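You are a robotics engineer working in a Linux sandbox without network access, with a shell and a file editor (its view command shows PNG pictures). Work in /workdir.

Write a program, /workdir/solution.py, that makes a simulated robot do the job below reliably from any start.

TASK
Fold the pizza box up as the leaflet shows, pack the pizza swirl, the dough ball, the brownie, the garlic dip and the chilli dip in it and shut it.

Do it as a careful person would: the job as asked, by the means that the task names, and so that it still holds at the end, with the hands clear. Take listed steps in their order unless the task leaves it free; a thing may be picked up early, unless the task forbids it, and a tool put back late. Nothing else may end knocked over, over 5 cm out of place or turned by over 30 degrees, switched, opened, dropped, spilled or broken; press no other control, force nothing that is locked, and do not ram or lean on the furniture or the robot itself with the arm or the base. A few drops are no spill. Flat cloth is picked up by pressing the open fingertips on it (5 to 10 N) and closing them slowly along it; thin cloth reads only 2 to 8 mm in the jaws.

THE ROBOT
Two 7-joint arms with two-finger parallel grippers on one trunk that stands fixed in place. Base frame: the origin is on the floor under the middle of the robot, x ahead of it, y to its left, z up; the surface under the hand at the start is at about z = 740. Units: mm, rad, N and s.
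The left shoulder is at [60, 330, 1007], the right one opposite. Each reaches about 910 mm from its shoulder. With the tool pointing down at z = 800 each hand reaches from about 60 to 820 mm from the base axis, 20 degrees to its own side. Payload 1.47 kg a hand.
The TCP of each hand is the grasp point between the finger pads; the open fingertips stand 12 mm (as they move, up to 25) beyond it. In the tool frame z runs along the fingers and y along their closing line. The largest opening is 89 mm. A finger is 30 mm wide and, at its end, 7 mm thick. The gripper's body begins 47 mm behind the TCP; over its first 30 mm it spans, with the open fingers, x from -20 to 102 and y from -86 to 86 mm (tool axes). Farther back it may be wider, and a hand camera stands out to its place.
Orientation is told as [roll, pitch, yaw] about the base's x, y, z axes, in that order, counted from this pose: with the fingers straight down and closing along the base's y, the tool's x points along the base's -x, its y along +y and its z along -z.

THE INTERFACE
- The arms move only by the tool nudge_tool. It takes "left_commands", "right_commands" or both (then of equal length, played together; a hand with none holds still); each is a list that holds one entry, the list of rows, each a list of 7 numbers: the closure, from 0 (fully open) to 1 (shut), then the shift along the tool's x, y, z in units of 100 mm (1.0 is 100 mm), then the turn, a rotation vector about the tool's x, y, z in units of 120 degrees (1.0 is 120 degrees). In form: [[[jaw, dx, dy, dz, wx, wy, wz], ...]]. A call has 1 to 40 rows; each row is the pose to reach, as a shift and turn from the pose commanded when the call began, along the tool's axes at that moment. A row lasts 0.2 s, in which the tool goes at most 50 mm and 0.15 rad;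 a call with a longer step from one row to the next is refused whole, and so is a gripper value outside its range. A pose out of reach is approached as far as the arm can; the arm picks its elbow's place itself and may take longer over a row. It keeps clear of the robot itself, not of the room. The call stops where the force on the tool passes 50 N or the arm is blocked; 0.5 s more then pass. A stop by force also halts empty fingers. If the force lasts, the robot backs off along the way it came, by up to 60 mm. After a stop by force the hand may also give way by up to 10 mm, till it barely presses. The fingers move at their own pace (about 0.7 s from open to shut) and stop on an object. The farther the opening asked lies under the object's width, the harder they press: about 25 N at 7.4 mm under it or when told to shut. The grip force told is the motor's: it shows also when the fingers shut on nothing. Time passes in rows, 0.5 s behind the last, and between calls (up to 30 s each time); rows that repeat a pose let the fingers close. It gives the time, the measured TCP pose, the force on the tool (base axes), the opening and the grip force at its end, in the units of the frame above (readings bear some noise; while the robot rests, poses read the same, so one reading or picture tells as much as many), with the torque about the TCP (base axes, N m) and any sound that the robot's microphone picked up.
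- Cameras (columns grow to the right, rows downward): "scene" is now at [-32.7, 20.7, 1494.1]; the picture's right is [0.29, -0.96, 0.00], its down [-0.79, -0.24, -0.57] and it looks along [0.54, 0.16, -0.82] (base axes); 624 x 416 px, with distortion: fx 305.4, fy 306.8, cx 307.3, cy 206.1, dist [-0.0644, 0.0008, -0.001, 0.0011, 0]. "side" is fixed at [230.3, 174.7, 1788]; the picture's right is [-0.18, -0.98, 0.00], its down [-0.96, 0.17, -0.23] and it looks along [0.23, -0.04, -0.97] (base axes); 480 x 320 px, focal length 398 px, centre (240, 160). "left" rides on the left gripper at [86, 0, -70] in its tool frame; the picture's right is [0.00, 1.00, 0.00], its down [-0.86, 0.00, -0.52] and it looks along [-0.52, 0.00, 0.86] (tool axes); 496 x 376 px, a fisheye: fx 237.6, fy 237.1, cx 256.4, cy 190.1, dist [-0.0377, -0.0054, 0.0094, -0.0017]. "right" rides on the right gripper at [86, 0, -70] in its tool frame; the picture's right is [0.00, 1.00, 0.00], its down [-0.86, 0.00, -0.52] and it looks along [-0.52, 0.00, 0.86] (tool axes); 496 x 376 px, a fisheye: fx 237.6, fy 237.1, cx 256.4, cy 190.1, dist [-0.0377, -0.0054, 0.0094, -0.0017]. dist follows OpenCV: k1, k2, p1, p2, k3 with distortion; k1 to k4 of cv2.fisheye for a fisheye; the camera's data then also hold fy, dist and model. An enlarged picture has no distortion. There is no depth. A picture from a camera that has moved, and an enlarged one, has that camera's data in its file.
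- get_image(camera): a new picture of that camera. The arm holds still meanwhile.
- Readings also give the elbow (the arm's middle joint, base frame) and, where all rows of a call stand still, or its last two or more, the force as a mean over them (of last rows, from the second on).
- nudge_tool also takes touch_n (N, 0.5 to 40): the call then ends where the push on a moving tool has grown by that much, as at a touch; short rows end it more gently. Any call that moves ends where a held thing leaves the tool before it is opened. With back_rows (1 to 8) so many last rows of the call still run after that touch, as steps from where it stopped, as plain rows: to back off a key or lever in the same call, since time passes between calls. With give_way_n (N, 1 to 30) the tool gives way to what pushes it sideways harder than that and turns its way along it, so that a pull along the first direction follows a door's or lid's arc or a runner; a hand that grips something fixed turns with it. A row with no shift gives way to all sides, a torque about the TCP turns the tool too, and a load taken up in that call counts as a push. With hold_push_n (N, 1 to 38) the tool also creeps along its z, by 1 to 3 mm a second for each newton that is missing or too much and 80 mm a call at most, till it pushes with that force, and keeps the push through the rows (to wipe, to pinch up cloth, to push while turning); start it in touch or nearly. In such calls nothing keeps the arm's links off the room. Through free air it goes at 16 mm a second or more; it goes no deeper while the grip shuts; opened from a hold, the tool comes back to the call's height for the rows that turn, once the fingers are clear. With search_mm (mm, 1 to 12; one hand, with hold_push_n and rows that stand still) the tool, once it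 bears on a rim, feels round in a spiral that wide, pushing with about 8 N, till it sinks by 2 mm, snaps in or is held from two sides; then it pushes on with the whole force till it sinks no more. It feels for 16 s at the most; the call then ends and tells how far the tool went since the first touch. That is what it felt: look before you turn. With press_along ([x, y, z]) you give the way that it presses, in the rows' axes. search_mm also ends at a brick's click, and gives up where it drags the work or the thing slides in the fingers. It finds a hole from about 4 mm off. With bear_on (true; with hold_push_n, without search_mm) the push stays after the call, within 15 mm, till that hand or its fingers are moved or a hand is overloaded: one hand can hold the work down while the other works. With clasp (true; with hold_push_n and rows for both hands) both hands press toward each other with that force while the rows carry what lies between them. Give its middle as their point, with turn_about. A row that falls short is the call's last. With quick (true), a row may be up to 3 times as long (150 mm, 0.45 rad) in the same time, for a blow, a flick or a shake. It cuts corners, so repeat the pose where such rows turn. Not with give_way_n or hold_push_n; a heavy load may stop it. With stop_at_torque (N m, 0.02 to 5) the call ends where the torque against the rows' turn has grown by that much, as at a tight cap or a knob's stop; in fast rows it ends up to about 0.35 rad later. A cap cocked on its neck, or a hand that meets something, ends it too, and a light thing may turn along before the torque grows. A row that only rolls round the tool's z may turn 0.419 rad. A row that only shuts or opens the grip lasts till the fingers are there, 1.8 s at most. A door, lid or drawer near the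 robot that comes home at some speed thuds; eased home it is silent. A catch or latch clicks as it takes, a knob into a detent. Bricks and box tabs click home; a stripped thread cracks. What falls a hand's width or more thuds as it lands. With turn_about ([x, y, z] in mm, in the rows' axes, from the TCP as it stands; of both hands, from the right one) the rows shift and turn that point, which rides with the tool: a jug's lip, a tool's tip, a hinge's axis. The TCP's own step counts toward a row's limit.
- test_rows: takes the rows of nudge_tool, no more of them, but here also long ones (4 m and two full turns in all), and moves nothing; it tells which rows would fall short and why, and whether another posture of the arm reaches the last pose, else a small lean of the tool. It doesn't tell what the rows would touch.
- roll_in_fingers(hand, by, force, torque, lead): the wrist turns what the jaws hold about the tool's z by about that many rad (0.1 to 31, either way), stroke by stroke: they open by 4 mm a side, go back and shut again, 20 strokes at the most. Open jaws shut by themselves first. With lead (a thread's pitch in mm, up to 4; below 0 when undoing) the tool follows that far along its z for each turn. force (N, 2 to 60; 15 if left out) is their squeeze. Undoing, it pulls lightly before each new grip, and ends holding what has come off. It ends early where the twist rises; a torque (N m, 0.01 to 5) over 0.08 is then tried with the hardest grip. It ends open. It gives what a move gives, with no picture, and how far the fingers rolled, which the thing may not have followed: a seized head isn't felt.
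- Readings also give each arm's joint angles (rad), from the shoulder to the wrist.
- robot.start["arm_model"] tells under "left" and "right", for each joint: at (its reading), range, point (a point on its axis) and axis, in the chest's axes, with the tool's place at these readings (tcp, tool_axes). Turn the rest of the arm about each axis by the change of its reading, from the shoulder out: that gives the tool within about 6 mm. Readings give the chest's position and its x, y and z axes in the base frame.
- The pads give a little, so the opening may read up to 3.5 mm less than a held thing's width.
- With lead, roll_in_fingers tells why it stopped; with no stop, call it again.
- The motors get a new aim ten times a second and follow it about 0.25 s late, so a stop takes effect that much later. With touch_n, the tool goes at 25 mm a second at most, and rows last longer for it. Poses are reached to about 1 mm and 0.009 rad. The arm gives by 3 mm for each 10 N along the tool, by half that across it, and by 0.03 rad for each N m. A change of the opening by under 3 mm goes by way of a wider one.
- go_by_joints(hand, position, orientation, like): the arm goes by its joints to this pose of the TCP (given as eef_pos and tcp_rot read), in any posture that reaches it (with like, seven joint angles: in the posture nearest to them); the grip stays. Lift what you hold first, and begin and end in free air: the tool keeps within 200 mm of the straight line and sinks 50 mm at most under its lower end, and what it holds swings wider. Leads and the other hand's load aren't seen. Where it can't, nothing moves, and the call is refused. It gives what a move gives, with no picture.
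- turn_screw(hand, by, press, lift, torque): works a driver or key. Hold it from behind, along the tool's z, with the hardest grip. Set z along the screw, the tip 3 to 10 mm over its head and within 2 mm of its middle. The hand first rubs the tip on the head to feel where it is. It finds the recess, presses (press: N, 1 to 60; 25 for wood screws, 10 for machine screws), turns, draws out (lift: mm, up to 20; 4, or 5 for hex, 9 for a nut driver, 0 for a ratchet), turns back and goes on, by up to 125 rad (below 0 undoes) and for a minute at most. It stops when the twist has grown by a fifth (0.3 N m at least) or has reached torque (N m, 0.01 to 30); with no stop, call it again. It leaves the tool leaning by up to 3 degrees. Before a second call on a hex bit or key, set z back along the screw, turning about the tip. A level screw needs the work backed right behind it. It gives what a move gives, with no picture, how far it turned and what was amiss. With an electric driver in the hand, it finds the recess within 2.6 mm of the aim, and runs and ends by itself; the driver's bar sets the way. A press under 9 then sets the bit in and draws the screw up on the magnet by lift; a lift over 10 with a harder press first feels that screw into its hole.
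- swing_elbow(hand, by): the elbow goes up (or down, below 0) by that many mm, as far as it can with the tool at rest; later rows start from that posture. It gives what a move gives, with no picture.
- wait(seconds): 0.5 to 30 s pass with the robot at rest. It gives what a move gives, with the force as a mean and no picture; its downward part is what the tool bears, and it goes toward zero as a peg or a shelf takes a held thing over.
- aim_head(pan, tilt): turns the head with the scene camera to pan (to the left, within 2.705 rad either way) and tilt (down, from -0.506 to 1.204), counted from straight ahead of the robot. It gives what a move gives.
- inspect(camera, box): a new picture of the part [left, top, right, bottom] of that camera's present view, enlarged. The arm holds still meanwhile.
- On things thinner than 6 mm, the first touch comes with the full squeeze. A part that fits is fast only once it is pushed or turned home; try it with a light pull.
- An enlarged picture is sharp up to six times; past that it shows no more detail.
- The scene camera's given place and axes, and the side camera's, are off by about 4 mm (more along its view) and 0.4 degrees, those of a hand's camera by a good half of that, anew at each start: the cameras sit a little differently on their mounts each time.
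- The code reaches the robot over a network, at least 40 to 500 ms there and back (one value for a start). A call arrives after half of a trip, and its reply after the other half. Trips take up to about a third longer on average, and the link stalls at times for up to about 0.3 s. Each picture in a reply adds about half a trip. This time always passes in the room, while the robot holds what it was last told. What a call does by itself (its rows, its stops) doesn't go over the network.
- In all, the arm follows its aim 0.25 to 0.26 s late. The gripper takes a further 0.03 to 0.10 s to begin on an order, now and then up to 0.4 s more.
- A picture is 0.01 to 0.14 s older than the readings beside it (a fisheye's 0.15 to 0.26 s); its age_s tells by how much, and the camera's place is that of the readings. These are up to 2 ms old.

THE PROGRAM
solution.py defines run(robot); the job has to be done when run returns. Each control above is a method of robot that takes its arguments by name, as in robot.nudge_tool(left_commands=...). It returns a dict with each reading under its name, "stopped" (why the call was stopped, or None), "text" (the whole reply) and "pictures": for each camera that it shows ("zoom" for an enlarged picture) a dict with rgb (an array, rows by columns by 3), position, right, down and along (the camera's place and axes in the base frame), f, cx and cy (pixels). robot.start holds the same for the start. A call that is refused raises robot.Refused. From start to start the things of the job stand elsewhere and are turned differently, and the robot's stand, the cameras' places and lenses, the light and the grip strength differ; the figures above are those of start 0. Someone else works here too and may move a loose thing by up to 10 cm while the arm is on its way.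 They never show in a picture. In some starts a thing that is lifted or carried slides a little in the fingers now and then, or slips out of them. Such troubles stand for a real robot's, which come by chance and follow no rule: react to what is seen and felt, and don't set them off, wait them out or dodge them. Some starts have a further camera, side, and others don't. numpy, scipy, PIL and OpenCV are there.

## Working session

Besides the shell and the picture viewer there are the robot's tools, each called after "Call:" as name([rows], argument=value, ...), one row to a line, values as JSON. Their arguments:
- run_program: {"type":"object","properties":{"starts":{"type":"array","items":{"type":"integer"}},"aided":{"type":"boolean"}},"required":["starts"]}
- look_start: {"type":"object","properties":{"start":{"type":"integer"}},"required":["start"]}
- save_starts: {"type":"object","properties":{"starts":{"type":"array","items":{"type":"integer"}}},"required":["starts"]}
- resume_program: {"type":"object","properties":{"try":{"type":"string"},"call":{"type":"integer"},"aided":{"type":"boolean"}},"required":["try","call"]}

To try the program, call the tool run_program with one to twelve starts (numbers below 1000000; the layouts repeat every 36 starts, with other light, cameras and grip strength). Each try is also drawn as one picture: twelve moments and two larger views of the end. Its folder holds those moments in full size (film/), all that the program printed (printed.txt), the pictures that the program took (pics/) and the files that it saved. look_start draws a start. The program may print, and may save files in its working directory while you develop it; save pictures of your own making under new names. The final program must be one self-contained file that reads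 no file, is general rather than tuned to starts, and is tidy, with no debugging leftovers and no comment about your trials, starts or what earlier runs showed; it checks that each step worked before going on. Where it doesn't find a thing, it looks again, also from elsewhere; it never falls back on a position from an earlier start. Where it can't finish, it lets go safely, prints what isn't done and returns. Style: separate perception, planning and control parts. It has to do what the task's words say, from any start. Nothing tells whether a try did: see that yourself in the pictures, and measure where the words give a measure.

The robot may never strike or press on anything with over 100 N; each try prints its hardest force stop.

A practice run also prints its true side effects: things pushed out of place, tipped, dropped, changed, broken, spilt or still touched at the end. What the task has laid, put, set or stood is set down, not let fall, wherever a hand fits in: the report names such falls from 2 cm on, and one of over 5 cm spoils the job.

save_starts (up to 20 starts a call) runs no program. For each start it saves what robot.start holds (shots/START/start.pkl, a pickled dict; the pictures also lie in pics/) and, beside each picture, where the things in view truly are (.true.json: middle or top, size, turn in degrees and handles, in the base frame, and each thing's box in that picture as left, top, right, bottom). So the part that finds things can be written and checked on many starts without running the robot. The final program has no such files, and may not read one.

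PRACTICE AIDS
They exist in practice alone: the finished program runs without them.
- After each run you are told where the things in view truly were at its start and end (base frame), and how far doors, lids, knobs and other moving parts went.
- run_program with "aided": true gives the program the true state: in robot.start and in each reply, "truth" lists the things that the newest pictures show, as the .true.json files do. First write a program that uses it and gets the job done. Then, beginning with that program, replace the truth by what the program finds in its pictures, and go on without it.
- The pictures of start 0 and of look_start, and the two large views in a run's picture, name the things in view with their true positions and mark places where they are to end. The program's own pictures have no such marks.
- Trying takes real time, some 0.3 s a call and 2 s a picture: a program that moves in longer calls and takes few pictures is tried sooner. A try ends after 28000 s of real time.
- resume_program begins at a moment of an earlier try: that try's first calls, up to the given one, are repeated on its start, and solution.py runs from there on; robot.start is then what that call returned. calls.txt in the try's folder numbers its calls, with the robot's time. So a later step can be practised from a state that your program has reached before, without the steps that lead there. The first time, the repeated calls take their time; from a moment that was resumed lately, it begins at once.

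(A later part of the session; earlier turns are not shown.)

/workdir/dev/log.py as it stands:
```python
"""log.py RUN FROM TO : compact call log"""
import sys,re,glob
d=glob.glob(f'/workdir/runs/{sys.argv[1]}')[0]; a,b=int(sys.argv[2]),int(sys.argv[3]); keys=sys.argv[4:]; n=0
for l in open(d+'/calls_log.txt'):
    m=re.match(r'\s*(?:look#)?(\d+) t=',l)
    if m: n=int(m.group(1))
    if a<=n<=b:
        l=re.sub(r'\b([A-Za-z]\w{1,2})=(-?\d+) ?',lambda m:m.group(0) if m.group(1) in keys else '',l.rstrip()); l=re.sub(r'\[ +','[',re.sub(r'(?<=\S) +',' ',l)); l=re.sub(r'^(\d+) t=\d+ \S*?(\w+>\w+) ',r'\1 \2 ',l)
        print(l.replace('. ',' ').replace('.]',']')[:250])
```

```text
start 70: the program ran to its end; ended at 839 s after 404 calls; force stops 0; side effects: lunch ball is still touched; picture: runs/073_start70/film.png
truly, at the start (base frame, mm): pizza box middle [552.0, 252.0, 741.0], turned 155.0 degrees; pizza swirl middle [553.0, 646.0, 761.0], turned -87.0 degrees; pizza box inside top [551.0, 250.0, 743.0], turned 155.0 degrees; dough ball middle [458.0, 641.0, 764.0], turned -47.0 degrees; brownie middle [363.0, 637.0, 760.0], turned -79.0 degrees; garlic dip middle [510.0, 566.0, 762.0], turned 93.0 degrees; chilli dip middle [414.0, 561.0, 762.0], turned 113.0 degrees; pizza box lid middle [451.0, 32.0, 741.0], turned to 0.0 degrees (shut 90.0, open 0.0); pizza box right front ear middle [495.0, 412.0, 741.0], turned to -0.0 degrees (shut 90.0, open 0.0); pizza box back wall middle [500.0, 139.0, 741.0], turned to -0.0 degrees (shut 90.0, open 0.0); pizza box right lid wing middle [352.0, 74.0, 741.0], turned to 0.0 degrees (shut 90.0, open 0.0); white serving board middle [460.0, 601.0, 745.0], turned 93.0 degrees; pizza box left lid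 wing middle [548.0, -16.0, 741.0], turned to 0.0 degrees (shut 90.0, open 0.0); pizza box right back ear middle [393.0, 189.0, 741.0], turned to 0.0 degrees (shut 90.0, open 0.0); pizza box right side middle [444.0, 301.0, 741.0], turned to 0.0 degrees (shut 90.0, open 0.0); pizza box left back ear middle [608.0, 91.0, 741.0], turned to 0.0 degrees (shut 90.0, open 0.0)
truly, at the end (base frame, mm): pizza box middle [421.0, 260.0, 741.0], turned 172.0 degrees; pizza swirl middle [452.0, 221.0, 754.0], turned -38.0 degrees; pizza box inside top [421.0, 258.0, 743.0], turned 172.0 degrees; dough ball middle [384.0, 231.0, 762.0], turned -93.0 degrees; brownie middle [364.0, 637.0, 760.0], turned -79.0 degrees; garlic dip middle [510.0, 566.0, 762.0], turned 93.0 degrees; chilli dip middle [414.0, 561.0, 762.0], turned 113.0 degrees; pizza box right side middle [330.0, 273.0, 768.0], turned to 89.4 degrees (shut 90.0, open 0.0); pizza box right back ear middle [346.0, 173.0, 768.0], turned to 83.6 degrees (shut 90.0, open 0.0); pizza box back wall middle [404.0, 140.0, 752.0], turned to 22.1 degrees (shut 90.0, open 0.0); pizza box left back ear middle [470.0, 159.0, 768.0], turned to 89.2 degrees (shut 90.0, open 0.0); pizza box right front ear middle [373.0, 361.0, 768.0], turned to 89.6 degrees (shut 90.0, open 0.0); pizza box inner wall middle [434.0, 349.0, 768.0], turned to 87.9 degrees (shut 90.0, open 0.0); pizza box wall top middle [434.0, 353.0, 794.0], turned to 91.3 degrees (shut 90.0, open 0.0); pizza box front wall middle [435.0, 356.0, 768.0], turned to 89.5 degrees (shut 90.0, open 0.0); pizza box left side middle [512.0, 247.0, 768.0], turned to 90.1 degrees (shut 90.0, open 0.0)
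truly, parts that move: pizza box lid turns from 90 (shut) to 0 (open) degrees: 0 at the start, -0.2 to 21.2 on the way, 3.3 at the end; pizza box right front ear turns from 90 (shut) to 0 (open) degrees: -0 at the start, -52.8 to 149.8 on the way, 89.6 at the end; pizza box back wall turns from 90 (shut) to 0 (open) degrees: -0 at the start, -0.1 to 22.3 on the way, 22.1 at the end; pizza box right lid wing turns from 90 (shut) to 0 (open) degrees: 0 at the start, 0 to 165 on the way, 97.5 at the end; pizza box left lid wing turns from 90 (shut) to 0 (open) degrees: 0 at the start, 0 to 164.5 on the way, 96.4 at the end; pizza box right back ear turns from 90 (shut) to 0 (open) degrees: 0 at the start, -52.7 to 152.9 on the way, 83.6 at the end; pizza box right side turns from 90 (shut) to 0 (open) degrees: 0 at the start, 0 to 153.1 on the way, 89.4 at the end; pizza box left back ear turns from 90 (shut) to 0 (open) degrees: 0 at the start, -67.8 to 154 on the way, 89.2 at the end
pack the dough ball: stopped in row 10 (left hand): the arm was blocked (arm near the robot's 
pack the dough ball: stopped in row 2 (left hand): the arm was blocked (arm near the robot's b
pack the dough ball: stopped in row 2 (left hand): the arm was blocked (arm near the robot's b
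pack the dough ball: stopped in row 2 (left hand): the arm was blocked (arm near the robot's b
FAILED call 400 Trouble("stopped in row 1 (left hand): the arm was blocked (arm near the robot's body); the commanded pose is now the measured one") @ perform:1946 > perform:1446 > back_out:1464 > set_down:1391 > move:1166 Fs=90 Ns=89 Ffe=90 Nfe=90 Fbe=89 Nbe=84 f1=90 f2=91 f3=88 k1=22 k2=3 k3=53 Fw=96 Nw=98

start 42: the program ran to its end; ended at 829 s after 495 calls; force stops 0; side effects: none; picture: runs/073_start42/film.png
truly, at the start (base frame, mm): pizza box middle [328.0, 257.0, 741.0], turned 179.0 degrees; pizza swirl middle [289.0, 506.0, 761.0], turned 89.0 degrees; pizza box inside top [328.0, 256.0, 743.0], turned 179.0 degrees; dough ball middle [384.0, 505.0, 764.0], turned 129.0 degrees; brownie middle [479.0, 503.0, 760.0], turned 97.0 degrees; garlic dip middle [337.0, 583.0, 762.0], turned -91.0 degrees; chilli dip middle [433.0, 582.0, 762.0], turned -71.0 degrees; pizza box inner wall middle [332.0, 440.0, 741.0], turned to -0.0 degrees (shut 90.0, open 0.0); pizza box wall top middle [331.0, 411.0, 741.0], turned to -0.0 degrees (shut 90.0, open 0.0); white serving board middle [384.0, 545.0, 745.0], turned -91.0 degrees; pizza box front wall middle [331.0, 381.0, 741.0], turned to -0.0 degrees (shut 90.0, open 0.0); pizza box left lid wing middle [432.0, 11.0, 741.0], turned to 0.0 degrees (shut 90.0, open 0.0); pizza box left front ear middle [449.0, 378.0, 741.0], turned to -0.0 degrees (shut 90.0, open 0.0); pizza box right front ear middle [213.0, 382.0, 741.0], turned to -0.0 degrees (shut 90.0, open 0.0); pizza box left back ear middle [444.0, 133.0, 741.0], turned to 0.0 degrees (shut 90.0, open 0.0); pizza box lid middle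 [324.0, 16.0, 741.0], turned to 0.0 degrees (shut 90.0, open 0.0)
truly, at the end (base frame, mm): pizza box middle [447.0, 264.0, 741.0], turned 172.0 degrees; pizza swirl middle [475.0, 223.0, 754.0], turned 43.0 degrees; pizza box inside top [447.0, 262.0, 743.0], turned 172.0 degrees; dough ball middle [405.0, 235.0, 757.0], turned 93.0 degrees; brownie middle [452.0, 296.0, 753.0], turned 83.0 degrees; garlic dip middle [400.0, 303.0, 755.0], turned -146.0 degrees; chilli dip middle [505.0, 288.0, 755.0], turned -112.0 degrees; pizza box wall top middle [459.0, 357.0, 795.0], turned to 83.3 degrees (shut 90.0, open 0.0); pizza box front wall middle [460.0, 360.0, 768.0], turned to 89.5 degrees (shut 90.0, open 0.0); pizza box inner wall middle [459.0, 353.0, 769.0], turned to 96.1 degrees (shut 90.0, open 0.0); pizza box lid flap middle [458.0, 348.0, 767.0], turned to 85.6 degrees (shut 90.0, open 0.0); pizza box right front ear middle [397.0, 365.0, 768.0], turned to 89.6 degrees (shut 90.0, open 0.0); pizza box left front ear middle [521.0, 348.0, 768.0], turned to 89.6 degrees (shut 90.0, open 0.0); pizza box back wall middle [434.0, 167.0, 768.0], turned to 87.7 degrees (shut 90.0, open 0.0); pizza box left back ear middle [496.0, 163.0, 768.0], turned to 89.7 degrees (shut 90.0, open 0.0); pizza box right back ear middle [373.0, 180.0, 768.0], turned to 89.7 degrees (shut 90.0, open 0.0)
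truly, parts that move: pizza box inner wall turns from 90 (shut) to 0 (open) degrees: -0 at the start, -0 to 123.5 on the way, 96.1 at the end; pizza box wall top turns from 90 (shut) to 0 (open) degrees: -0 at the start, -0 to 84.6 on the way, 83.3 at the end; pizza box front wall turns from 90 (shut) to 0 (open) degrees: -0 at the start, -0.1 to 90.6 on the way, 89.5 at the end; pizza box left lid wing turns from 90 (shut) to 0 (open) degrees: 0 at the start, 0 to 162 on the way, 93.7 at the end; pizza box left front ear turns from 90 (shut) to 0 (open) degrees: -0 at the start, -68.1 to 154.7 on the way, 89.6 at the end; pizza box right front ear turns from 90 (shut) to 0 (open) degrees: -0 at the start, -61.6 to 151.3 on the way, 89.6 at the end; pizza box left back ear turns from 90 (shut) to 0 (open) degrees: 0 at the start, -68 to 151.4 on the way, 89.7 at the end; pizza box lid turns from 90 (shut) to 0 (open) degrees: 0 at the start, -0.2 to 93.9 on the way, 93.9 at the end
pack the garlic dip: it has slipped out of the fingers
END t=828 Fs=89 Ns=89 Ffe=90 Nfe=90 Fbe=90 Nbe=90 f1=90 f2=83 f3=96 k1=88 k2=94 k3=86 Fw=94 Nw=95

start 44: the program ran to its end; ended at 862 s after 491 calls; force stops 0; side effects: none; picture: runs/073_start44/film.png
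truly, at the start (base frame, mm): pizza box middle [447.0, 235.0, 741.0], turned -162.0 degrees; pizza swirl middle [422.0, 501.0, 761.0], turned 94.0 degrees; pizza box inside top [447.0, 234.0, 743.0], turned -162.0 degrees; dough ball middle [516.0, 507.0, 764.0], turned 134.0 degrees; brownie middle [611.0, 513.0, 760.0], turned 102.0 degrees; garlic dip middle [463.0, 582.0, 762.0], turned -86.0 degrees; chilli dip middle [559.0, 588.0, 762.0], turned -66.0 degrees; pizza box lid middle [520.0, 5.0, 741.0], turned to 0.0 degrees (shut 90.0, open 0.0); pizza box right lid wing middle [418.0, -31.0, 741.0], turned to 0.0 degrees (shut 90.0, open 0.0); pizza box back wall middle [484.0, 118.0, 741.0], turned to -0.0 degrees (shut 90.0, open 0.0); pizza box right back ear middle [372.0, 83.0, 741.0], turned to 0.0 degrees (shut 90.0, open 0.0); pizza box lid flap middle [555.0, -103.0, 741.0], turned to 0.0 degrees (shut 90.0, open 0.0); pizza box left lid wing middle [624.0, 35.0, 741.0], turned to 0.0 degrees (shut 90.0, open 0.0); pizza box left back ear middle [596.0, 155.0, 741.0], turned to 0.0 degrees (shut 90.0, open 0.0); pizza box inner wall middle [391.0, 409.0, 741.0], turned to -0.0 degrees (shut 90.0, open 0.0); pizza box wall top middle [400.0, 381.0, 741.0], turned to -0.0 degrees (shut 90.0, open 0.0)
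truly, at the end (base frame, mm): pizza box middle [421.0, 206.0, 741.0], turned 174.0 degrees; pizza swirl middle [447.0, 168.0, 754.0], turned 62.0 degrees; pizza box inside top [420.0, 204.0, 743.0], turned 174.0 degrees; dough ball middle [380.0, 176.0, 757.0], turned 107.0 degrees; brownie middle [424.0, 239.0, 753.0], turned 84.0 degrees; chilli dip middle [477.0, 234.0, 755.0], turned -20.0 degrees; pizza box wall top middle [431.0, 299.0, 795.0], turned to 88.2 degrees (shut 90.0, open 0.0); pizza box front wall middle [431.0, 302.0, 768.0], turned to 89.5 degrees (shut 90.0, open 0.0); pizza box inner wall middle [430.0, 295.0, 769.0], turned to 92.1 degrees (shut 90.0, open 0.0); pizza box lid flap middle [430.0, 291.0, 766.0], turned to 84.4 degrees (shut 90.0, open 0.0); pizza box right front ear middle [369.0, 305.0, 768.0], turned to 89.6 degrees (shut 90.0, open 0.0); pizza box left front ear middle [492.0, 292.0, 768.0], turned to 89.6 degrees (shut 90.0, open 0.0); pizza box back wall middle [410.0, 109.0, 768.0], turned to 87.7 degrees (shut 90.0, open 0.0); pizza box right back ear middle [349.0, 119.0, 768.0], turned to 89.5 degrees (shut 90.0, open 0.0); pizza box left back ear middle [472.0, 106.0, 768.0], turned to 89.5 degrees (shut 90.0, open 0.0); pizza box lid middle [420.0, 199.0, 791.0], turned to 94.1 degrees (shut 90.0, open 0.0)
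truly, parts that move: pizza box lid turns from 90 (shut) to 0 (open) degrees: 0 at the start, -0.2 to 94.1 on the way, 94.1 at the end; pizza box right lid wing turns from 90 (shut) to 0 (open) degrees: 0 at the start, 0 to 163.9 on the way, 95.1 at the end; pizza box back wall turns from 90 (shut) to 0 (open) degrees: -0 at the start, -0.1 to 90.5 on the way, 87.7 at the end; pizza box right back ear turns from 90 (shut) to 0 (open) degrees: 0 at the start, -54.9 to 150.9 on the way, 89.5 at the end; pizza box lid flap turns from 90 (shut) to 0 (open) degrees: 0 at the start, 0 to 100.9 on the way, 84.4 at the end; pizza box left lid wing turns from 90 (shut) to 0 (open) degrees: 0 at the start, 0 to 163.1 on the way, 94.5 at the end; pizza box left back ear turns from 90 (shut) to 0 (open) degrees: 0 at the start, -67.5 to 156.3 on the way, 89.5 at the end; pizza box inner wall turns from 90 (shut) to 0 (open) degrees: -0 at the start, -0 to 109.6 on the way, 92.1 at the end
pack the brownie: the fingers came down on the brownie
END t=862 Fs=90 Ns=90 Ffe=90 Nfe=90 Fbe=90 Nbe=90 f1=90 f2=88 f3=92 k1=88 k2=94 k3=84 Fw=94 Nw=95

start 45: the program ran to its end; ended at 790 s after 446 calls; force stops 0; side effects: none; picture: runs/073_start45/film.png
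truly, at the start (base frame, mm): pizza box middle [453.0, 91.0, 741.0], turned 157.0 degrees; pizza swirl middle [363.0, 422.0, 761.0], turned 75.0 degrees; pizza box inside top [452.0, 90.0, 743.0], turned 157.0 degrees; dough ball middle [455.0, 397.0, 764.0], turned 115.0 degrees; brownie middle [547.0, 373.0, 760.0], turned 83.0 degrees; garlic dip middle [428.0, 485.0, 762.0], turned -105.0 degrees; chilli dip middle [521.0, 460.0, 762.0], turned -85.0 degrees; white serving board middle [465.0, 436.0, 745.0], turned -105.0 degrees; pizza box back wall middle [405.0, -22.0, 741.0], turned to -0.0 degrees (shut 90.0, open 0.0); pizza box right side middle [344.0, 137.0, 741.0], turned to 0.0 degrees (shut 90.0, open 0.0); pizza box right back ear middle [296.0, 25.0, 741.0], turned to 0.0 degrees (shut 90.0, open 0.0); pizza box left side middle [561.0, 45.0, 741.0], turned to 0.0 degrees (shut 90.0, open 0.0); pizza box left back ear middle [513.0, -68.0, 741.0], turned to 0.0 degrees (shut 90.0, open 0.0); pizza box front wall middle [501.0, 205.0, 741.0], turned to -0.0 degrees (shut 90.0, open 0.0); pizza box right front ear middle [392.0, 250.0, 741.0], turned to -0.0 degrees (shut 90.0, open 0.0); pizza box lid middle [358.0, -131.0, 741.0], turned to 0.0 degrees (shut 90.0, open 0.0)
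truly, at the end (base frame, mm): pizza box middle [454.0, 116.0, 741.0], turned 169.0 degrees; pizza swirl middle [480.0, 75.0, 754.0], turned 46.0 degrees; pizza box inside top [454.0, 115.0, 743.0], turned 169.0 degrees; dough ball middle [413.0, 89.0, 757.0], turned 95.0 degrees; brownie middle [462.0, 149.0, 753.0], turned 79.0 degrees; garlic dip middle [410.0, 160.0, 755.0], turned -68.0 degrees; chilli dip middle [512.0, 138.0, 755.0], turned -121.0 degrees; pizza box wall top middle [472.0, 208.0, 795.0], turned to 85.7 degrees (shut 90.0, open 0.0); pizza box front wall middle [473.0, 211.0, 768.0], turned to 89.5 degrees (shut 90.0, open 0.0); pizza box inner wall middle [471.0, 204.0, 769.0], turned to 93.6 degrees (shut 90.0, open 0.0); pizza box lid flap middle [470.0, 200.0, 767.0], turned to 85.7 degrees (shut 90.0, open 0.0); pizza box left front ear middle [533.0, 196.0, 768.0], turned to 89.6 degrees (shut 90.0, open 0.0); pizza box right front ear middle [411.0, 220.0, 768.0], turned to 89.6 degrees (shut 90.0, open 0.0); pizza box back wall middle [436.0, 20.0, 768.0], turned to 87.7 degrees (shut 90.0, open 0.0); pizza box left back ear middle [498.0, 13.0, 768.0], turned to 89.6 degrees (shut 90.0, open 0.0); pizza box right back ear middle [376.0, 36.0, 768.0], turned to 89.6 degrees (shut 90.0, open 0.0)
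truly, parts that move: pizza box back wall turns from 90 (shut) to 0 (open) degrees: -0 at the start, -0.1 to 90.5 on the way, 87.7 at the end; pizza box right side turns from 90 (shut) to 0 (open) degrees: 0 at the start, 0 to 153.8 on the way, 89.1 at the end; pizza box right back ear turns from 90 (shut) to 0 (open) degrees: 0 at the start, -55.4 to 157.9 on the way, 89.6 at the end; pizza box left side turns from 90 (shut) to 0 (open) degrees: 0 at the start, 0 to 156.8 on the way, 89.1 at the end; pizza box left back ear turns from 90 (shut) to 0 (open) degrees: 0 at the start, -65.1 to 155.7 on the way, 89.6 at the end; pizza box front wall turns from 90 (shut) to 0 (open) degrees: -0 at the start, -0.1 to 90.5 on the way, 89.5 at the end; pizza box right front ear turns from 90 (shut) to 0 (open) degrees: -0 at the start, -55.5 to 151.2 on the way, 89.6 at the end; pizza box lid turns from 90 (shut) to 0 (open) degrees: 0 at the start, -0.2 to 94 on the way, 94 at the end
END t=789 Fs=89 Ns=89 Ffe=90 Nfe=90 Fbe=90 Nbe=90 f1=90 f2=86 f3=94 k1=88 k2=94 k3=86 Fw=95 Nw=95

start 46: the program ran to its end; ended at 861 s after 514 calls; force stops 1, the hardest at 50 N; side effects: none; picture: runs/073_start46/film.png
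truly, at the start (base frame, mm): pizza box middle [452.0, 175.0, 741.0], turned -154.0 degrees; pizza swirl middle [365.0, 509.0, 761.0], turned 89.0 degrees; pizza box inside top [453.0, 174.0, 743.0], turned -154.0 degrees; dough ball middle [459.0, 507.0, 764.0], turned 129.0 degrees; brownie middle [554.0, 505.0, 760.0], turned 97.0 degrees; garlic dip middle [413.0, 586.0, 762.0], turned -91.0 degrees; chilli dip middle [509.0, 584.0, 762.0], turned -71.0 degrees; pizza box back wall middle [507.0, 64.0, 742.0], turned to 0.0 degrees (shut 90.0, open 0.0); pizza box right back ear middle [400.0, 13.0, 741.0], turned to 0.0 degrees (shut 90.0, open 0.0); pizza box lid middle [558.0, -42.0, 742.0], turned to 0.3 degrees (shut 90.0, open 0.0); pizza box right lid wing middle [463.0, -92.0, 742.0], turned to -0.0 degrees (shut 90.0, open 0.0); pizza box right side middle [346.0, 123.0, 741.0], turned to 0.0 degrees (shut 90.0, open 0.0); pizza box left back ear middle [612.0, 117.0, 741.0], turned to 0.0 degrees (shut 90.0, open 0.0); white serving board middle [460.0, 547.0, 745.0], turned -91.0 degrees; pizza box left lid wing middle [657.0, 3.0, 742.0], turned to -0.0 degrees (shut 90.0, open 0.0); pizza box left side middle [559.0, 227.0, 741.0], turned to 0.0 degrees (shut 90.0, open 0.0)
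truly, at the end (base frame, mm): pizza box middle [418.0, 199.0, 741.0], turned 174.0 degrees; pizza swirl middle [446.0, 160.0, 754.0], turned 153.0 degrees; pizza box inside top [418.0, 197.0, 743.0], turned 174.0 degrees; dough ball middle [381.0, 166.0, 757.0], turned 99.0 degrees; brownie middle [424.0, 229.0, 753.0], turned 84.0 degrees; garlic dip middle [369.0, 236.0, 755.0], turned -48.0 degrees; chilli dip middle [472.0, 225.0, 755.0], turned -33.0 degrees; pizza box wall top middle [427.0, 292.0, 795.0], turned to 87.9 degrees (shut 90.0, open 0.0); pizza box front wall middle [428.0, 295.0, 768.0], turned to 89.5 degrees (shut 90.0, open 0.0); pizza box inner wall middle [427.0, 288.0, 769.0], turned to 91.4 degrees (shut 90.0, open 0.0); pizza box lid flap middle [427.0, 283.0, 766.0], turned to 85.4 degrees (shut 90.0, open 0.0); pizza box left front ear middle [489.0, 285.0, 768.0], turned to 89.6 degrees (shut 90.0, open 0.0); pizza box right front ear middle [366.0, 298.0, 768.0], turned to 89.6 degrees (shut 90.0, open 0.0); pizza box back wall middle [408.0, 101.0, 768.0], turned to 87.8 degrees (shut 90.0, open 0.0); pizza box left back ear middle [470.0, 99.0, 768.0], turned to 89.5 degrees (shut 90.0, open 0.0); pizza box right back ear middle [347.0, 112.0, 768.0], turned to 89.5 degrees (shut 90.0, open 0.0)
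truly, parts that move: pizza box back wall turns from 90 (shut) to 0 (open) degrees: 0 at the start, -0.1 to 90.5 on the way, 87.8 at the end; pizza box right back ear turns from 90 (shut) to 0 (open) degrees: 0 at the start, -55.7 to 159.1 on the way, 89.5 at the end; pizza box lid turns from 90 (shut) to 0 (open) degrees: 0.3 at the start, -0.2 to 94.3 on the way, 94.3 at the end; pizza box right lid wing turns from 90 (shut) to 0 (open) degrees: -0 at the start, -0 to 164.4 on the way, 95.4 at the end; pizza box right side turns from 90 (shut) to 0 (open) degrees: 0 at the start, 0 to 154 on the way, 90.1 at the end; pizza box left back ear turns from 90 (shut) to 0 (open) degrees: 0 at the start, -67.5 to 155.1 on the way, 89.5 at the end; pizza box left lid wing turns from 90 (shut) to 0 (open) degrees: -0 at the start, -0 to 163.9 on the way, 94.6 at the end; pizza box left side turns from 90 (shut) to 0 (open) degrees: 0 at the start, 0 to 157.5 on the way, 90.1 at the end
fold up the back wall: stopped in row 1 (left hand): the force on the tool passed its limit at
pack the pizza swirl: it has slipped out of the fingers
END t=861 Fs=90 Ns=90 Ffe=90 Nfe=90 Fbe=90 Nbe=90 f1=90 f2=88 f3=91 k1=88 k2=94 k3=85 Fw=95 Nw=95

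start 47: the program ran to its end; ended at 828 s after 442 calls; force stops 0; side effects: none; picture: runs/073_start47/film.png
truly, at the start (base frame, mm): pizza box middle [464.0, 122.0, 741.0], turned 165.0 degrees; pizza swirl middle [380.0, 425.0, 761.0], turned 96.0 degrees; pizza box inside top [463.0, 121.0, 743.0], turned 165.0 degrees; dough ball middle [475.0, 435.0, 764.0], turned 136.0 degrees; brownie middle [569.0, 444.0, 760.0], turned 104.0 degrees; garlic dip middle [419.0, 508.0, 762.0], turned -84.0 degrees; chilli dip middle [515.0, 517.0, 762.0], turned -64.0 degrees; pizza box left back ear middle [545.0, -27.0, 741.0], turned to 0.0 degrees (shut 90.0, open 0.0); pizza box left side middle [578.0, 91.0, 741.0], turned to 0.0 degrees (shut 90.0, open 0.0); pizza box back wall middle [431.0, 3.0, 741.0], turned to -0.0 degrees (shut 90.0, open 0.0); pizza box left lid wing middle [503.0, -142.0, 741.0], turned to 0.0 degrees (shut 90.0, open 0.0); pizza box lid middle [400.0, -110.0, 741.0], turned to 0.0 degrees (shut 90.0, open 0.0); pizza box left front ear middle [610.0, 209.0, 741.0], turned to -0.0 degrees (shut 90.0, open 0.0); pizza box right back ear middle [318.0, 35.0, 741.0], turned to 0.0 degrees (shut 90.0, open 0.0); pizza box right side middle [350.0, 153.0, 741.0], turned to 0.0 degrees (shut 90.0, open 0.0); pizza box front wall middle [496.0, 241.0, 741.0], turned to -0.0 degrees (shut 90.0, open 0.0)
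truly, at the end (base frame, mm): pizza box middle [462.0, 121.0, 741.0], turned 165.0 degrees; pizza swirl middle [484.0, 77.0, 754.0], turned 65.0 degrees; pizza box inside top [461.0, 120.0, 743.0], turned 165.0 degrees; dough ball middle [417.0, 97.0, 757.0], turned 106.0 degrees; brownie middle [473.0, 149.0, 753.0], turned 75.0 degrees; garlic dip middle [421.0, 165.0, 755.0], turned -126.0 degrees; chilli dip middle [520.0, 139.0, 755.0], turned -113.0 degrees; pizza box wall top middle [486.0, 212.0, 794.0], turned to 92.0 degrees (shut 90.0, open 0.0); pizza box front wall middle [487.0, 215.0, 768.0], turned to 89.5 degrees (shut 90.0, open 0.0); pizza box inner wall middle [485.0, 208.0, 768.0], turned to 87.4 degrees (shut 90.0, open 0.0); pizza box lid flap middle [484.0, 204.0, 766.0], turned to 85.3 degrees (shut 90.0, open 0.0); pizza box left front ear middle [546.0, 196.0, 768.0], turned to 89.6 degrees (shut 90.0, open 0.0); pizza box right front ear middle [426.0, 228.0, 768.0], turned to 89.6 degrees (shut 90.0, open 0.0); pizza box back wall middle [437.0, 27.0, 768.0], turned to 87.8 degrees (shut 90.0, open 0.0); pizza box right back ear middle [378.0, 47.0, 768.0], turned to 89.5 degrees (shut 90.0, open 0.0); pizza box left back ear middle [498.0, 15.0, 768.0], turned to 89.5 degrees (shut 90.0, open 0.0)
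truly, parts that move: pizza box left back ear turns from 90 (shut) to 0 (open) degrees: 0 at the start, -69.1 to 155.2 on the way, 89.5 at the end; pizza box left side turns from 90 (shut) to 0 (open) degrees: 0 at the start, 0 to 158.2 on the way, 90 at the end; pizza box back wall turns from 90 (shut) to 0 (open) degrees: -0 at the start, -0.1 to 90.5 on the way, 87.8 at the end; pizza box left lid wing turns from 90 (shut) to 0 (open) degrees: 0 at the start, 0 to 161.5 on the way, 94.2 at the end; pizza box lid turns from 90 (shut) to 0 (open) degrees: 0 at the start, -0.2 to 94.2 on the way, 94.2 at the end; pizza box left front ear turns from 90 (shut) to 0 (open) degrees: -0 at the start, -69.1 to 157.1 on the way, 89.6 at the end; pizza box right back ear turns from 90 (shut) to 0 (open) degrees: 0 at the start, -57.4 to 154.4 on the way, 89.5 at the end; pizza box right side turns from 90 (shut) to 0 (open) degrees: 0 at the start, 0 to 154.6 on the way, 90 at the end
END t=827 Fs=90 Ns=90 Ffe=90 Nfe=90 Fbe=90 Nbe=90 f1=90 f2=92 f3=87 k1=88 k2=94 k3=85 Fw=94 Nw=95

start 50: the program ran to its end; ended at 912 s after 476 calls; force stops 0; side effects: none; picture: runs/073_start50/film.png
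truly, at the start (base frame, mm): pizza box middle [464.0, 190.0, 741.0], turned 154.0 degrees; pizza swirl middle [348.0, 494.0, 761.0], turned 84.0 degrees; pizza box inside top [463.0, 188.0, 743.0], turned 154.0 degrees; dough ball middle [443.0, 483.0, 764.0], turned 124.0 degrees; brownie middle [537.0, 472.0, 760.0], turned 92.0 degrees; garlic dip middle [404.0, 566.0, 762.0], turned -96.0 degrees; chilli dip middle [499.0, 555.0, 762.0], turned -76.0 degrees; pizza box back wall middle [410.0, 79.0, 741.0], turned to -0.0 degrees (shut 90.0, open 0.0); pizza box lid middle [360.0, -28.0, 741.0], turned to 0.0 degrees (shut 90.0, open 0.0); white serving board middle [447.0, 523.0, 745.0], turned -96.0 degrees; pizza box left lid wing middle [455.0, -78.0, 741.0], turned to 0.0 degrees (shut 90.0, open 0.0); pizza box left back ear middle [517.0, 28.0, 741.0], turned to 0.0 degrees (shut 90.0, open 0.0); pizza box right lid wing middle [261.0, 15.0, 741.0], turned to 0.0 degrees (shut 90.0, open 0.0); pizza box right back ear middle [304.0, 130.0, 741.0], turned to 0.0 degrees (shut 90.0, open 0.0); pizza box lid flap middle [311.0, -130.0, 741.0], turned to 0.0 degrees (shut 90.0, open 0.0); pizza box right front ear middle [410.0, 351.0, 741.0], turned to -0.0 degrees (shut 90.0, open 0.0)
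truly, at the end (base frame, mm): pizza box middle [445.0, 210.0, 741.0], turned 169.0 degrees; pizza swirl middle [470.0, 168.0, 754.0], turned 43.0 degrees; pizza box inside top [445.0, 208.0, 743.0], turned 169.0 degrees; dough ball middle [401.0, 184.0, 757.0], turned 54.0 degrees; brownie middle [454.0, 241.0, 753.0], turned 79.0 degrees; garlic dip middle [400.0, 253.0, 755.0], turned -142.0 degrees; chilli dip middle [501.0, 233.0, 755.0], turned -114.0 degrees; pizza box wall top middle [463.0, 302.0, 795.0], turned to 86.6 degrees (shut 90.0, open 0.0); pizza box front wall middle [463.0, 305.0, 768.0], turned to 89.5 degrees (shut 90.0, open 0.0); pizza box inner wall middle [462.0, 298.0, 769.0], turned to 93.0 degrees (shut 90.0, open 0.0); pizza box lid flap middle [461.0, 294.0, 767.0], turned to 85.3 degrees (shut 90.0, open 0.0); pizza box right front ear middle [402.0, 313.0, 768.0], turned to 89.6 degrees (shut 90.0, open 0.0); pizza box left front ear middle [524.0, 290.0, 768.0], turned to 89.6 degrees (shut 90.0, open 0.0); pizza box back wall middle [427.0, 114.0, 768.0], turned to 87.7 degrees (shut 90.0, open 0.0); pizza box right back ear middle [367.0, 130.0, 768.0], turned to 89.5 degrees (shut 90.0, open 0.0); pizza box left back ear middle [489.0, 107.0, 768.0], turned to 89.5 degrees (shut 90.0, open 0.0)
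truly, parts that move: pizza box back wall turns from 90 (shut) to 0 (open) degrees: -0 at the start, -0.1 to 90.5 on the way, 87.7 at the end; pizza box lid turns from 90 (shut) to 0 (open) degrees: 0 at the start, -0.2 to 94 on the way, 94 at the end; pizza box left lid wing turns from 90 (shut) to 0 (open) degrees: 0 at the start, 0 to 165 on the way, 95.9 at the end; pizza box left back ear turns from 90 (shut) to 0 (open) degrees: 0 at the start, -68.3 to 154.4 on the way, 89.5 at the end; pizza box right lid wing turns from 90 (shut) to 0 (open) degrees: 0 at the start, 0 to 164 on the way, 95.7 at the end; pizza box right back ear turns from 90 (shut) to 0 (open) degrees: 0 at the start, -55.4 to 155.7 on the way, 89.5 at the end; pizza box lid flap turns from 90 (shut) to 0 (open) degrees: 0 at the start, 0 to 102.3 on the way, 85.3 at the end; pizza box right front ear turns from 90 (shut) to 0 (open) degrees: -0 at the start, -55.5 to 151.5 on the way, 89.6 at the end
pack the dough ball: the fingers came down on the dough ball
END t=911 Fs=90 Ns=90 Ffe=90 Nfe=90 Fbe=90 Nbe=90 f1=90 f2=87 f3=93 k1=88 k2=94 k3=85 Fw=96 Nw=96

start 52: the program ran to its end; ended at 921 s after 460 calls; force stops 0; side effects: none; picture: runs/073_start52/film.png
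truly, at the start (base frame, mm): pizza box middle [450.0, 133.0, 741.0], turned -165.0 degrees; pizza swirl middle [397.0, 457.0, 761.0], turned 84.0 degrees; pizza box inside top [451.0, 131.0, 743.0], turned -165.0 degrees; dough ball middle [492.0, 447.0, 764.0], turned 124.0 degrees; brownie middle [586.0, 438.0, 760.0], turned 92.0 degrees; garlic dip middle [452.0, 530.0, 762.0], turned -96.0 degrees; chilli dip middle [548.0, 520.0, 762.0], turned -76.0 degrees; pizza box back wall middle [481.0, 14.0, 741.0], turned to -0.0 degrees (shut 90.0, open 0.0); pizza box right back ear middle [367.0, -15.0, 741.0], turned to 0.0 degrees (shut 90.0, open 0.0); pizza box right side middle [336.0, 103.0, 741.0], turned to 0.0 degrees (shut 90.0, open 0.0); pizza box left back ear middle [595.0, 44.0, 741.0], turned to 0.0 degrees (shut 90.0, open 0.0); pizza box left side middle [565.0, 163.0, 741.0], turned to 0.0 degrees (shut 90.0, open 0.0); white serving board middle [496.0, 487.0, 745.0], turned -96.0 degrees; pizza box lid middle [511.0, -101.0, 741.0], turned to 0.0 degrees (shut 90.0, open 0.0); pizza box front wall middle [419.0, 252.0, 741.0], turned to -0.0 degrees (shut 90.0, open 0.0); pizza box right lid wing middle [407.0, -131.0, 741.0], turned to 0.0 degrees (shut 90.0, open 0.0)
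truly, at the end (base frame, mm): pizza box middle [501.0, 159.0, 741.0], turned 172.0 degrees; pizza swirl middle [531.0, 117.0, 754.0], turned 54.0 degrees; pizza box inside top [501.0, 157.0, 743.0], turned 172.0 degrees; dough ball middle [462.0, 126.0, 757.0], turned 102.0 degrees; brownie middle [508.0, 190.0, 753.0], turned 82.0 degrees; garlic dip middle [455.0, 199.0, 755.0], turned -51.0 degrees; chilli dip middle [557.0, 184.0, 755.0], turned -45.0 degrees; pizza box wall top middle [514.0, 251.0, 795.0], turned to 84.5 degrees (shut 90.0, open 0.0); pizza box front wall middle [514.0, 255.0, 768.0], turned to 89.5 degrees (shut 90.0, open 0.0); pizza box inner wall middle [514.0, 248.0, 769.0], turned to 95.2 degrees (shut 90.0, open 0.0); pizza box lid flap middle [513.0, 243.0, 767.0], turned to 85.3 degrees (shut 90.0, open 0.0); pizza box right front ear middle [452.0, 260.0, 768.0], turned to 89.6 degrees (shut 90.0, open 0.0); pizza box left front ear middle [576.0, 243.0, 768.0], turned to 89.6 degrees (shut 90.0, open 0.0); pizza box back wall middle [488.0, 62.0, 768.0], turned to 87.8 degrees (shut 90.0, open 0.0); pizza box left back ear middle [550.0, 58.0, 768.0], turned to 89.7 degrees (shut 90.0, open 0.0); pizza box right back ear middle [427.0, 75.0, 768.0], turned to 89.7 degrees (shut 90.0, open 0.0)
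truly, parts that move: pizza box back wall turns from 90 (shut) to 0 (open) degrees: -0 at the start, -0.1 to 90.5 on the way, 87.8 at the end; pizza box right back ear turns from 90 (shut) to 0 (open) degrees: 0 at the start, -57.5 to 158.8 on the way, 89.7 at the end; pizza box right side turns from 90 (shut) to 0 (open) degrees: 0 at the start, 0 to 154.5 on the way, 89 at the end; pizza box left back ear turns from 90 (shut) to 0 (open) degrees: 0 at the start, -67.5 to 151.8 on the way, 89.7 at the end; pizza box left side turns from 90 (shut) to 0 (open) degrees: 0 at the start, 0 to 157.7 on the way, 89 at the end; pizza box lid turns from 90 (shut) to 0 (open) degrees: 0 at the start, 0 to 94 on the way, 94 at the end; pizza box front wall turns from 90 (shut) to 0 (open) degrees: -0 at the start, -0.1 to 90.4 on the way, 89.5 at the end; pizza box right lid wing turns from 90 (shut) to 0 (open) degrees: 0 at the start, 0 to 164.2 on the way, 95.8 at the end
pack the brownie: the fingers came down on the brownie
END t=920 Fs=89 Ns=89 Ffe=90 Nfe=90 Fbe=90 Nbe=90 f1=90 f2=84 f3=95 k1=88 k2=94 k3=85 Fw=96 Nw=96

start 53: the program ran to its end; ended at 880 s after 499 calls; force stops 0; side effects: none; picture: runs/073_start53/film.png
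truly, at the start (base frame, mm): pizza box middle [371.0, 189.0, 741.0], turned -165.0 degrees; pizza swirl middle [505.0, 594.0, 761.0], turned -76.0 degrees; pizza box inside top [372.0, 188.0, 743.0], turned -165.0 degrees; dough ball middle [412.0, 571.0, 764.0], turned -36.0 degrees; brownie middle [320.0, 548.0, 760.0], turned -68.0 degrees; garlic dip middle [478.0, 507.0, 762.0], turned 104.0 degrees; chilli dip middle [385.0, 484.0, 762.0], turned 124.0 degrees; pizza box back wall middle [403.0, 70.0, 741.0], turned to -0.0 degrees (shut 90.0, open 0.0); pizza box left back ear middle [517.0, 102.0, 741.0], turned to 0.0 degrees (shut 90.0, open 0.0); pizza box lid middle [434.0, -44.0, 741.0], turned to 0.0 degrees (shut 90.0, open 0.0); pizza box left lid wing middle [539.0, -19.0, 741.0], turned to 0.0 degrees (shut 90.0, open 0.0); pizza box leaflet middle [711.0, 86.0, 873.0], turned -93.0 degrees; pizza box right back ear middle [289.0, 40.0, 741.0], turned to 0.0 degrees (shut 90.0, open 0.0); pizza box left side middle [485.0, 220.0, 741.0], turned to 0.0 degrees (shut 90.0, open 0.0); pizza box right lid wing middle [331.0, -75.0, 741.0], turned to 0.0 degrees (shut 90.0, open 0.0); white serving board middle [422.0, 532.0, 745.0], turned 104.0 degrees
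truly, at the end (base frame, mm): pizza box middle [459.0, 222.0, 741.0], turned 168.0 degrees; pizza swirl middle [487.0, 176.0, 754.0], turned -30.0 degrees; pizza box inside top [459.0, 220.0, 743.0], turned 168.0 degrees; dough ball middle [418.0, 195.0, 757.0], turned -3.0 degrees; brownie middle [468.0, 253.0, 753.0], turned -102.0 degrees; garlic dip middle [417.0, 266.0, 755.0], turned 69.0 degrees; chilli dip middle [516.0, 242.0, 755.0], turned 87.0 degrees; pizza box wall top middle [478.0, 313.0, 794.0], turned to 91.5 degrees (shut 90.0, open 0.0); pizza box front wall middle [479.0, 317.0, 768.0], turned to 89.5 degrees (shut 90.0, open 0.0); pizza box inner wall middle [477.0, 310.0, 768.0], turned to 88.1 degrees (shut 90.0, open 0.0); pizza box lid flap middle [476.0, 305.0, 766.0], turned to 85.2 degrees (shut 90.0, open 0.0); pizza box left front ear middle [539.0, 301.0, 768.0], turned to 89.6 degrees (shut 90.0, open 0.0); pizza box right front ear middle [417.0, 326.0, 768.0], turned to 89.6 degrees (shut 90.0, open 0.0); pizza box back wall middle [439.0, 126.0, 768.0], turned to 87.8 degrees (shut 90.0, open 0.0); pizza box left back ear middle [501.0, 118.0, 768.0], turned to 89.5 degrees (shut 90.0, open 0.0); pizza box right back ear middle [379.0, 143.0, 768.0], turned to 89.5 degrees (shut 90.0, open 0.0)
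truly, parts that move: pizza box back wall turns from 90 (shut) to 0 (open) degrees: -0 at the start, -0.1 to 90.5 on the way, 87.8 at the end; pizza box left back ear turns from 90 (shut) to 0 (open) degrees: 0 at the start, -62.5 to 152.9 on the way, 89.5 at the end; pizza box lid turns from 90 (shut) to 0 (open) degrees: 0 at the start, -0.2 to 94.2 on the way, 94.2 at the end; pizza box left lid wing turns from 90 (shut) to 0 (open) degrees: 0 at the start, 0 to 168 on the way, 95.4 at the end; pizza box right back ear turns from 90 (shut) to 0 (open) degrees: 0 at the start, -56.5 to 158.5 on the way, 89.5 at the end; pizza box left side turns from 90 (shut) to 0 (open) degrees: 0 at the start, 0 to 156 on the way, 89.9 at the end; pizza box right lid wing turns from 90 (shut) to 0 (open) degrees: 0 at the start, 0 to 164 on the way, 95.5 at the end; pizza box inner wall turns from 90 (shut) to 0 (open) degrees: -0 at the start, -0 to 108.5 on the way, 88.1 at the end
END t=879 Fs=90 Ns=90 Ffe=90 Nfe=90 Fbe=90 Nbe=90 f1=90 f2=92 f3=88 k1=88 k2=94 k3=85 Fw=95 Nw=96
```

```bash
cd /workdir && grep -n "== 1[5-9]" -A9 runs/073_start70/out.txt | cut -c1-170 | sed 's/Fs=.*//' | tail -42; python dev/log.py 073_start70 372 400 Nbe
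```

```text
77:== 15 fold up the near wing (call 327, t=683, real 1177)
78-  look#332 t=693 [419.8 259.1  -7.9] moved [0. 0. 0.] err [-0.2  8.1  0.1] tilt 24 
79-   resistance 4.1
80-  look#348 t=731 [419.8 259.1  -7.9] moved [0. 0. 0.] err [-0.2  8.1  0.1] tilt 24 
81-   angle near wing (78, 130)
82:== 16 pack the pizza swirl (call 348, t=731, real 1257)
83-   !! 349 perform>perform>mind_elbows right hand out of reach, approached as far as the arm can: row 1
84-   pick pizza swirl Sighting(point=array([550. , 648. , 762.6]), yaw=0, score=0.68968034) Grasp(yaw=-237.01725184256446, tilt=-20, width=53) 9.9
85-     grip 52.6 12.7 [-0.1 -0.5 -0.1]
86-  look#369 t=780 [420.3 259.5  -8.2] moved [ 0.5  0.3 -0.3] err [-0.7 -0.5 -0.2] tilt 0 
87-     down [ 33.2 -33.6  12.5] [-0.3 -0.   0.5]
88-  look#378 t=794 [420.4 259.8  -8. ] moved [0.  0.3 0.1] err [-0.6 -0.2 -0. ] tilt 0 
89-     in box (array([ 36., -34.,  16.]), 0.77)
90:== 17 pack the dough ball (call 379, t=794, real 1347)
91-   pick dough ball Sighting(point=array([460., 638., 766.]), yaw=0, score=0.92032343) Grasp(yaw=-142.40372885278802, tilt=24, width=46) 10.3
92-     grip 43.4 5.6 [ 0.4  0.3 -0.6]
93-     grip 43.4 17.5 [0.1 0.1 0.1]
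94-  look#393 t=824 [419.6 259.8  -8. ] moved [-0.7 -0.   0. ] err [-1.4 -0.2 -0. ] tilt 0 
95-Trying again to pack the dough ball: stopped in row 10 (left hand): the arm was blocked (arm near the robot's body); the commanded pose is now the measured one
96-Trying again to pack the dough ball: stopped in row 2 (left hand): the arm was blocked (arm near the robot's body); the commanded pose is now the measured one
97-Trying again to pack the dough ball: stopped in row 2 (left hand): the arm was blocked (arm near the robot's body); the commanded pose is now the measured one
98-Trying again to pack the dough ball: stopped in row 2 (left hand): the arm was blocked (arm near the robot's body); the commanded pose is now the measured one
99-FAILED call 400 Trouble("stopped in row 1 (left hand): the arm was blocked (arm near the robot's body); the commanded pose is now the measured one") @ perform:1946 > p
372 pack>set_down | L n15 [33.2 -33.6 12.5] y-180 l[20 0] w52.6 F[-0.3 -0 0.5] e215,311,1257 Nbe=84 
      ! stopped in row 13 (left hand): the force on the tool changed by as much as was asked; the commanded pose now lies on the row's line, as far along as the tool got
373 pack>set_down | L n4 [33.7 -33.6 14 ] y-180 l[20 0] w60.7 F[-0.5 0.2 -0.5] e215,311,1257 Nbe=84 
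374 pack>set_down | L n5 [34.3 -33.6 76 ] y-180 l[20 0] w60.7 F[0.1 -0.2 -0.2] e183,312,1276 Nbe=84 
375 pack>travel | L n5 [-49.5 -0.6 130.5] y-180 l[0 -0] w88.8 F[-0 0.1 -0.3] e-5,325,1299 Nbe=84 
  look#378 t=794 [420.4 259.8 -8 ] moved [0 0.3 0.1] err [-0.6 -0.2 -0 ] tilt 0 Nbe=84 
== 17 pack the dough ball
380 spot_food>travel | L n12 [-6.8 379.9 102.6] y-215 l[13 -10] w65.6 F[0.7 -0 0.2] e190,385,1271 Nbe=84 
381 spot_food>wait Nbe=84 
383 pick>travel | L n18 [-12.9 377.9 46.2] y-134 l[-17 -17] w65.6 F[0.3 -0.9 0.2] e163,392,1278 Nbe=84 
384 pack>pick | L n13 [-12.4 380 16.4] y-134 l[-17 -17] w65.6 F[-0.8 -0.2 1.1] e180,412,1266 Nbe=84 
      ! stopped in row 10 (left hand): the force on the tool changed by as much as was asked; the commanded pose now lies on the row's line, as far along as the tool got
385 pack>pick | L n1 [-14.3 379.6 22 ] y-134 l[-17 -17] w65.6 F[0.9 -0.7 0.8] e175,407,1269 Nbe=84 
386 pick>grip | L n8 [-14 380.2 22.4] y-135 l[-17 -17] w43.4 F[0.4 0.3 -0.6] e174,405,1272 Nbe=84 
387 pick>grip | L n5 [-14.9 379.7 22.3] y-135 l[-17 -17] w43.4 F[0.1 0.1 0.1] e174,405,1272 Nbe=84 
388 perform>pack | L n2 [-14.7 380.2 37 ] y-135 l[-17 -17] w43.4 F[0.1 -0.7 -0.9] e166,390,1276 Nbe=84 
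389 perform>pack | L n2 [-15.5 380.8 75.7] y-135 l[-17 -17] w43.4 F[-0.5 0.7 0.6] e139,371,1287 Nbe=84 
390 perform>pack | L n17 [-33.1 -37.1 79.9] y-180 l[-24 0] w43.4 F[0.4 -0.5 0.1] e-19,335,1293 Nbe=84 
  look#393 t=824 [419.6 259.8 -8 ] moved [-0.7 -0 0 ] err [-1.4 -0.2 -0 ] tilt 0 Nbe=84 
394 perform>pack | L n1 [-34.2 -34.1 75.9] y-180 l[-24 -0] w43.4 F[-0.2 0.7 -0.4] e-18,331,1294 Nbe=84 
395 perform>pack | L n3 [-32.6 -33.1 42.2] y-180 l[-24 0] w43.4 F[0.1 -0.3 -0.6] e35,307,1303 Nbe=84 
396 pack>set_down | L n14 [-32.4 -33.4 19.9] y-180 l[-24 -0] w43.4 F[-1.1 0.1 -0.2] e85,300,1299 Nbe=84 
      ! stopped in row 10 (left hand): the arm was blocked (arm near the robot's body); the commanded pose is now the measured one
397 back_out>set_down | L n7 [-32.7 -33.6 19.1] y-180 l[-24 -0] w43.4 F[0.7 0.2 0.4] e82,298,1298 Nbe=84 
      ! stopped in row 2 (left hand): the arm was blocked (arm near the robot's body); the commanded pose is now the measured one
398 back_out>set_down | L n6 [-32.7 -33.6 19.1] y-180 l[-24 -0] w43.4 F[0.6 -0.3 0 ] e82,298,1298 Nbe=84 
      ! stopped in row 2 (left hand): the arm was blocked (arm near the robot's body); the commanded pose is now the measured one
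399 back_out>set_down | L n6 [-32.7 -33.6 19 ] y-180 l[-24 -0] w43.4 F[-0.1 -0.1 -1 ] e82,298,1298 Nbe=84 
      ! stopped in row 2 (left hand): the arm was blocked (arm near the robot's body); the commanded pose is now the measured one
400 back_out>set_down | L n6 [-32.8 -33.6 18.9] y-180 l[-24 0] w43.4 F[-0.2 0.7 -0.3] e85,300,1301 Nbe=84 
      ! stopped in row 1 (left hand): the arm was blocked (arm near the robot's body); the commanded pose is now the measured one
```

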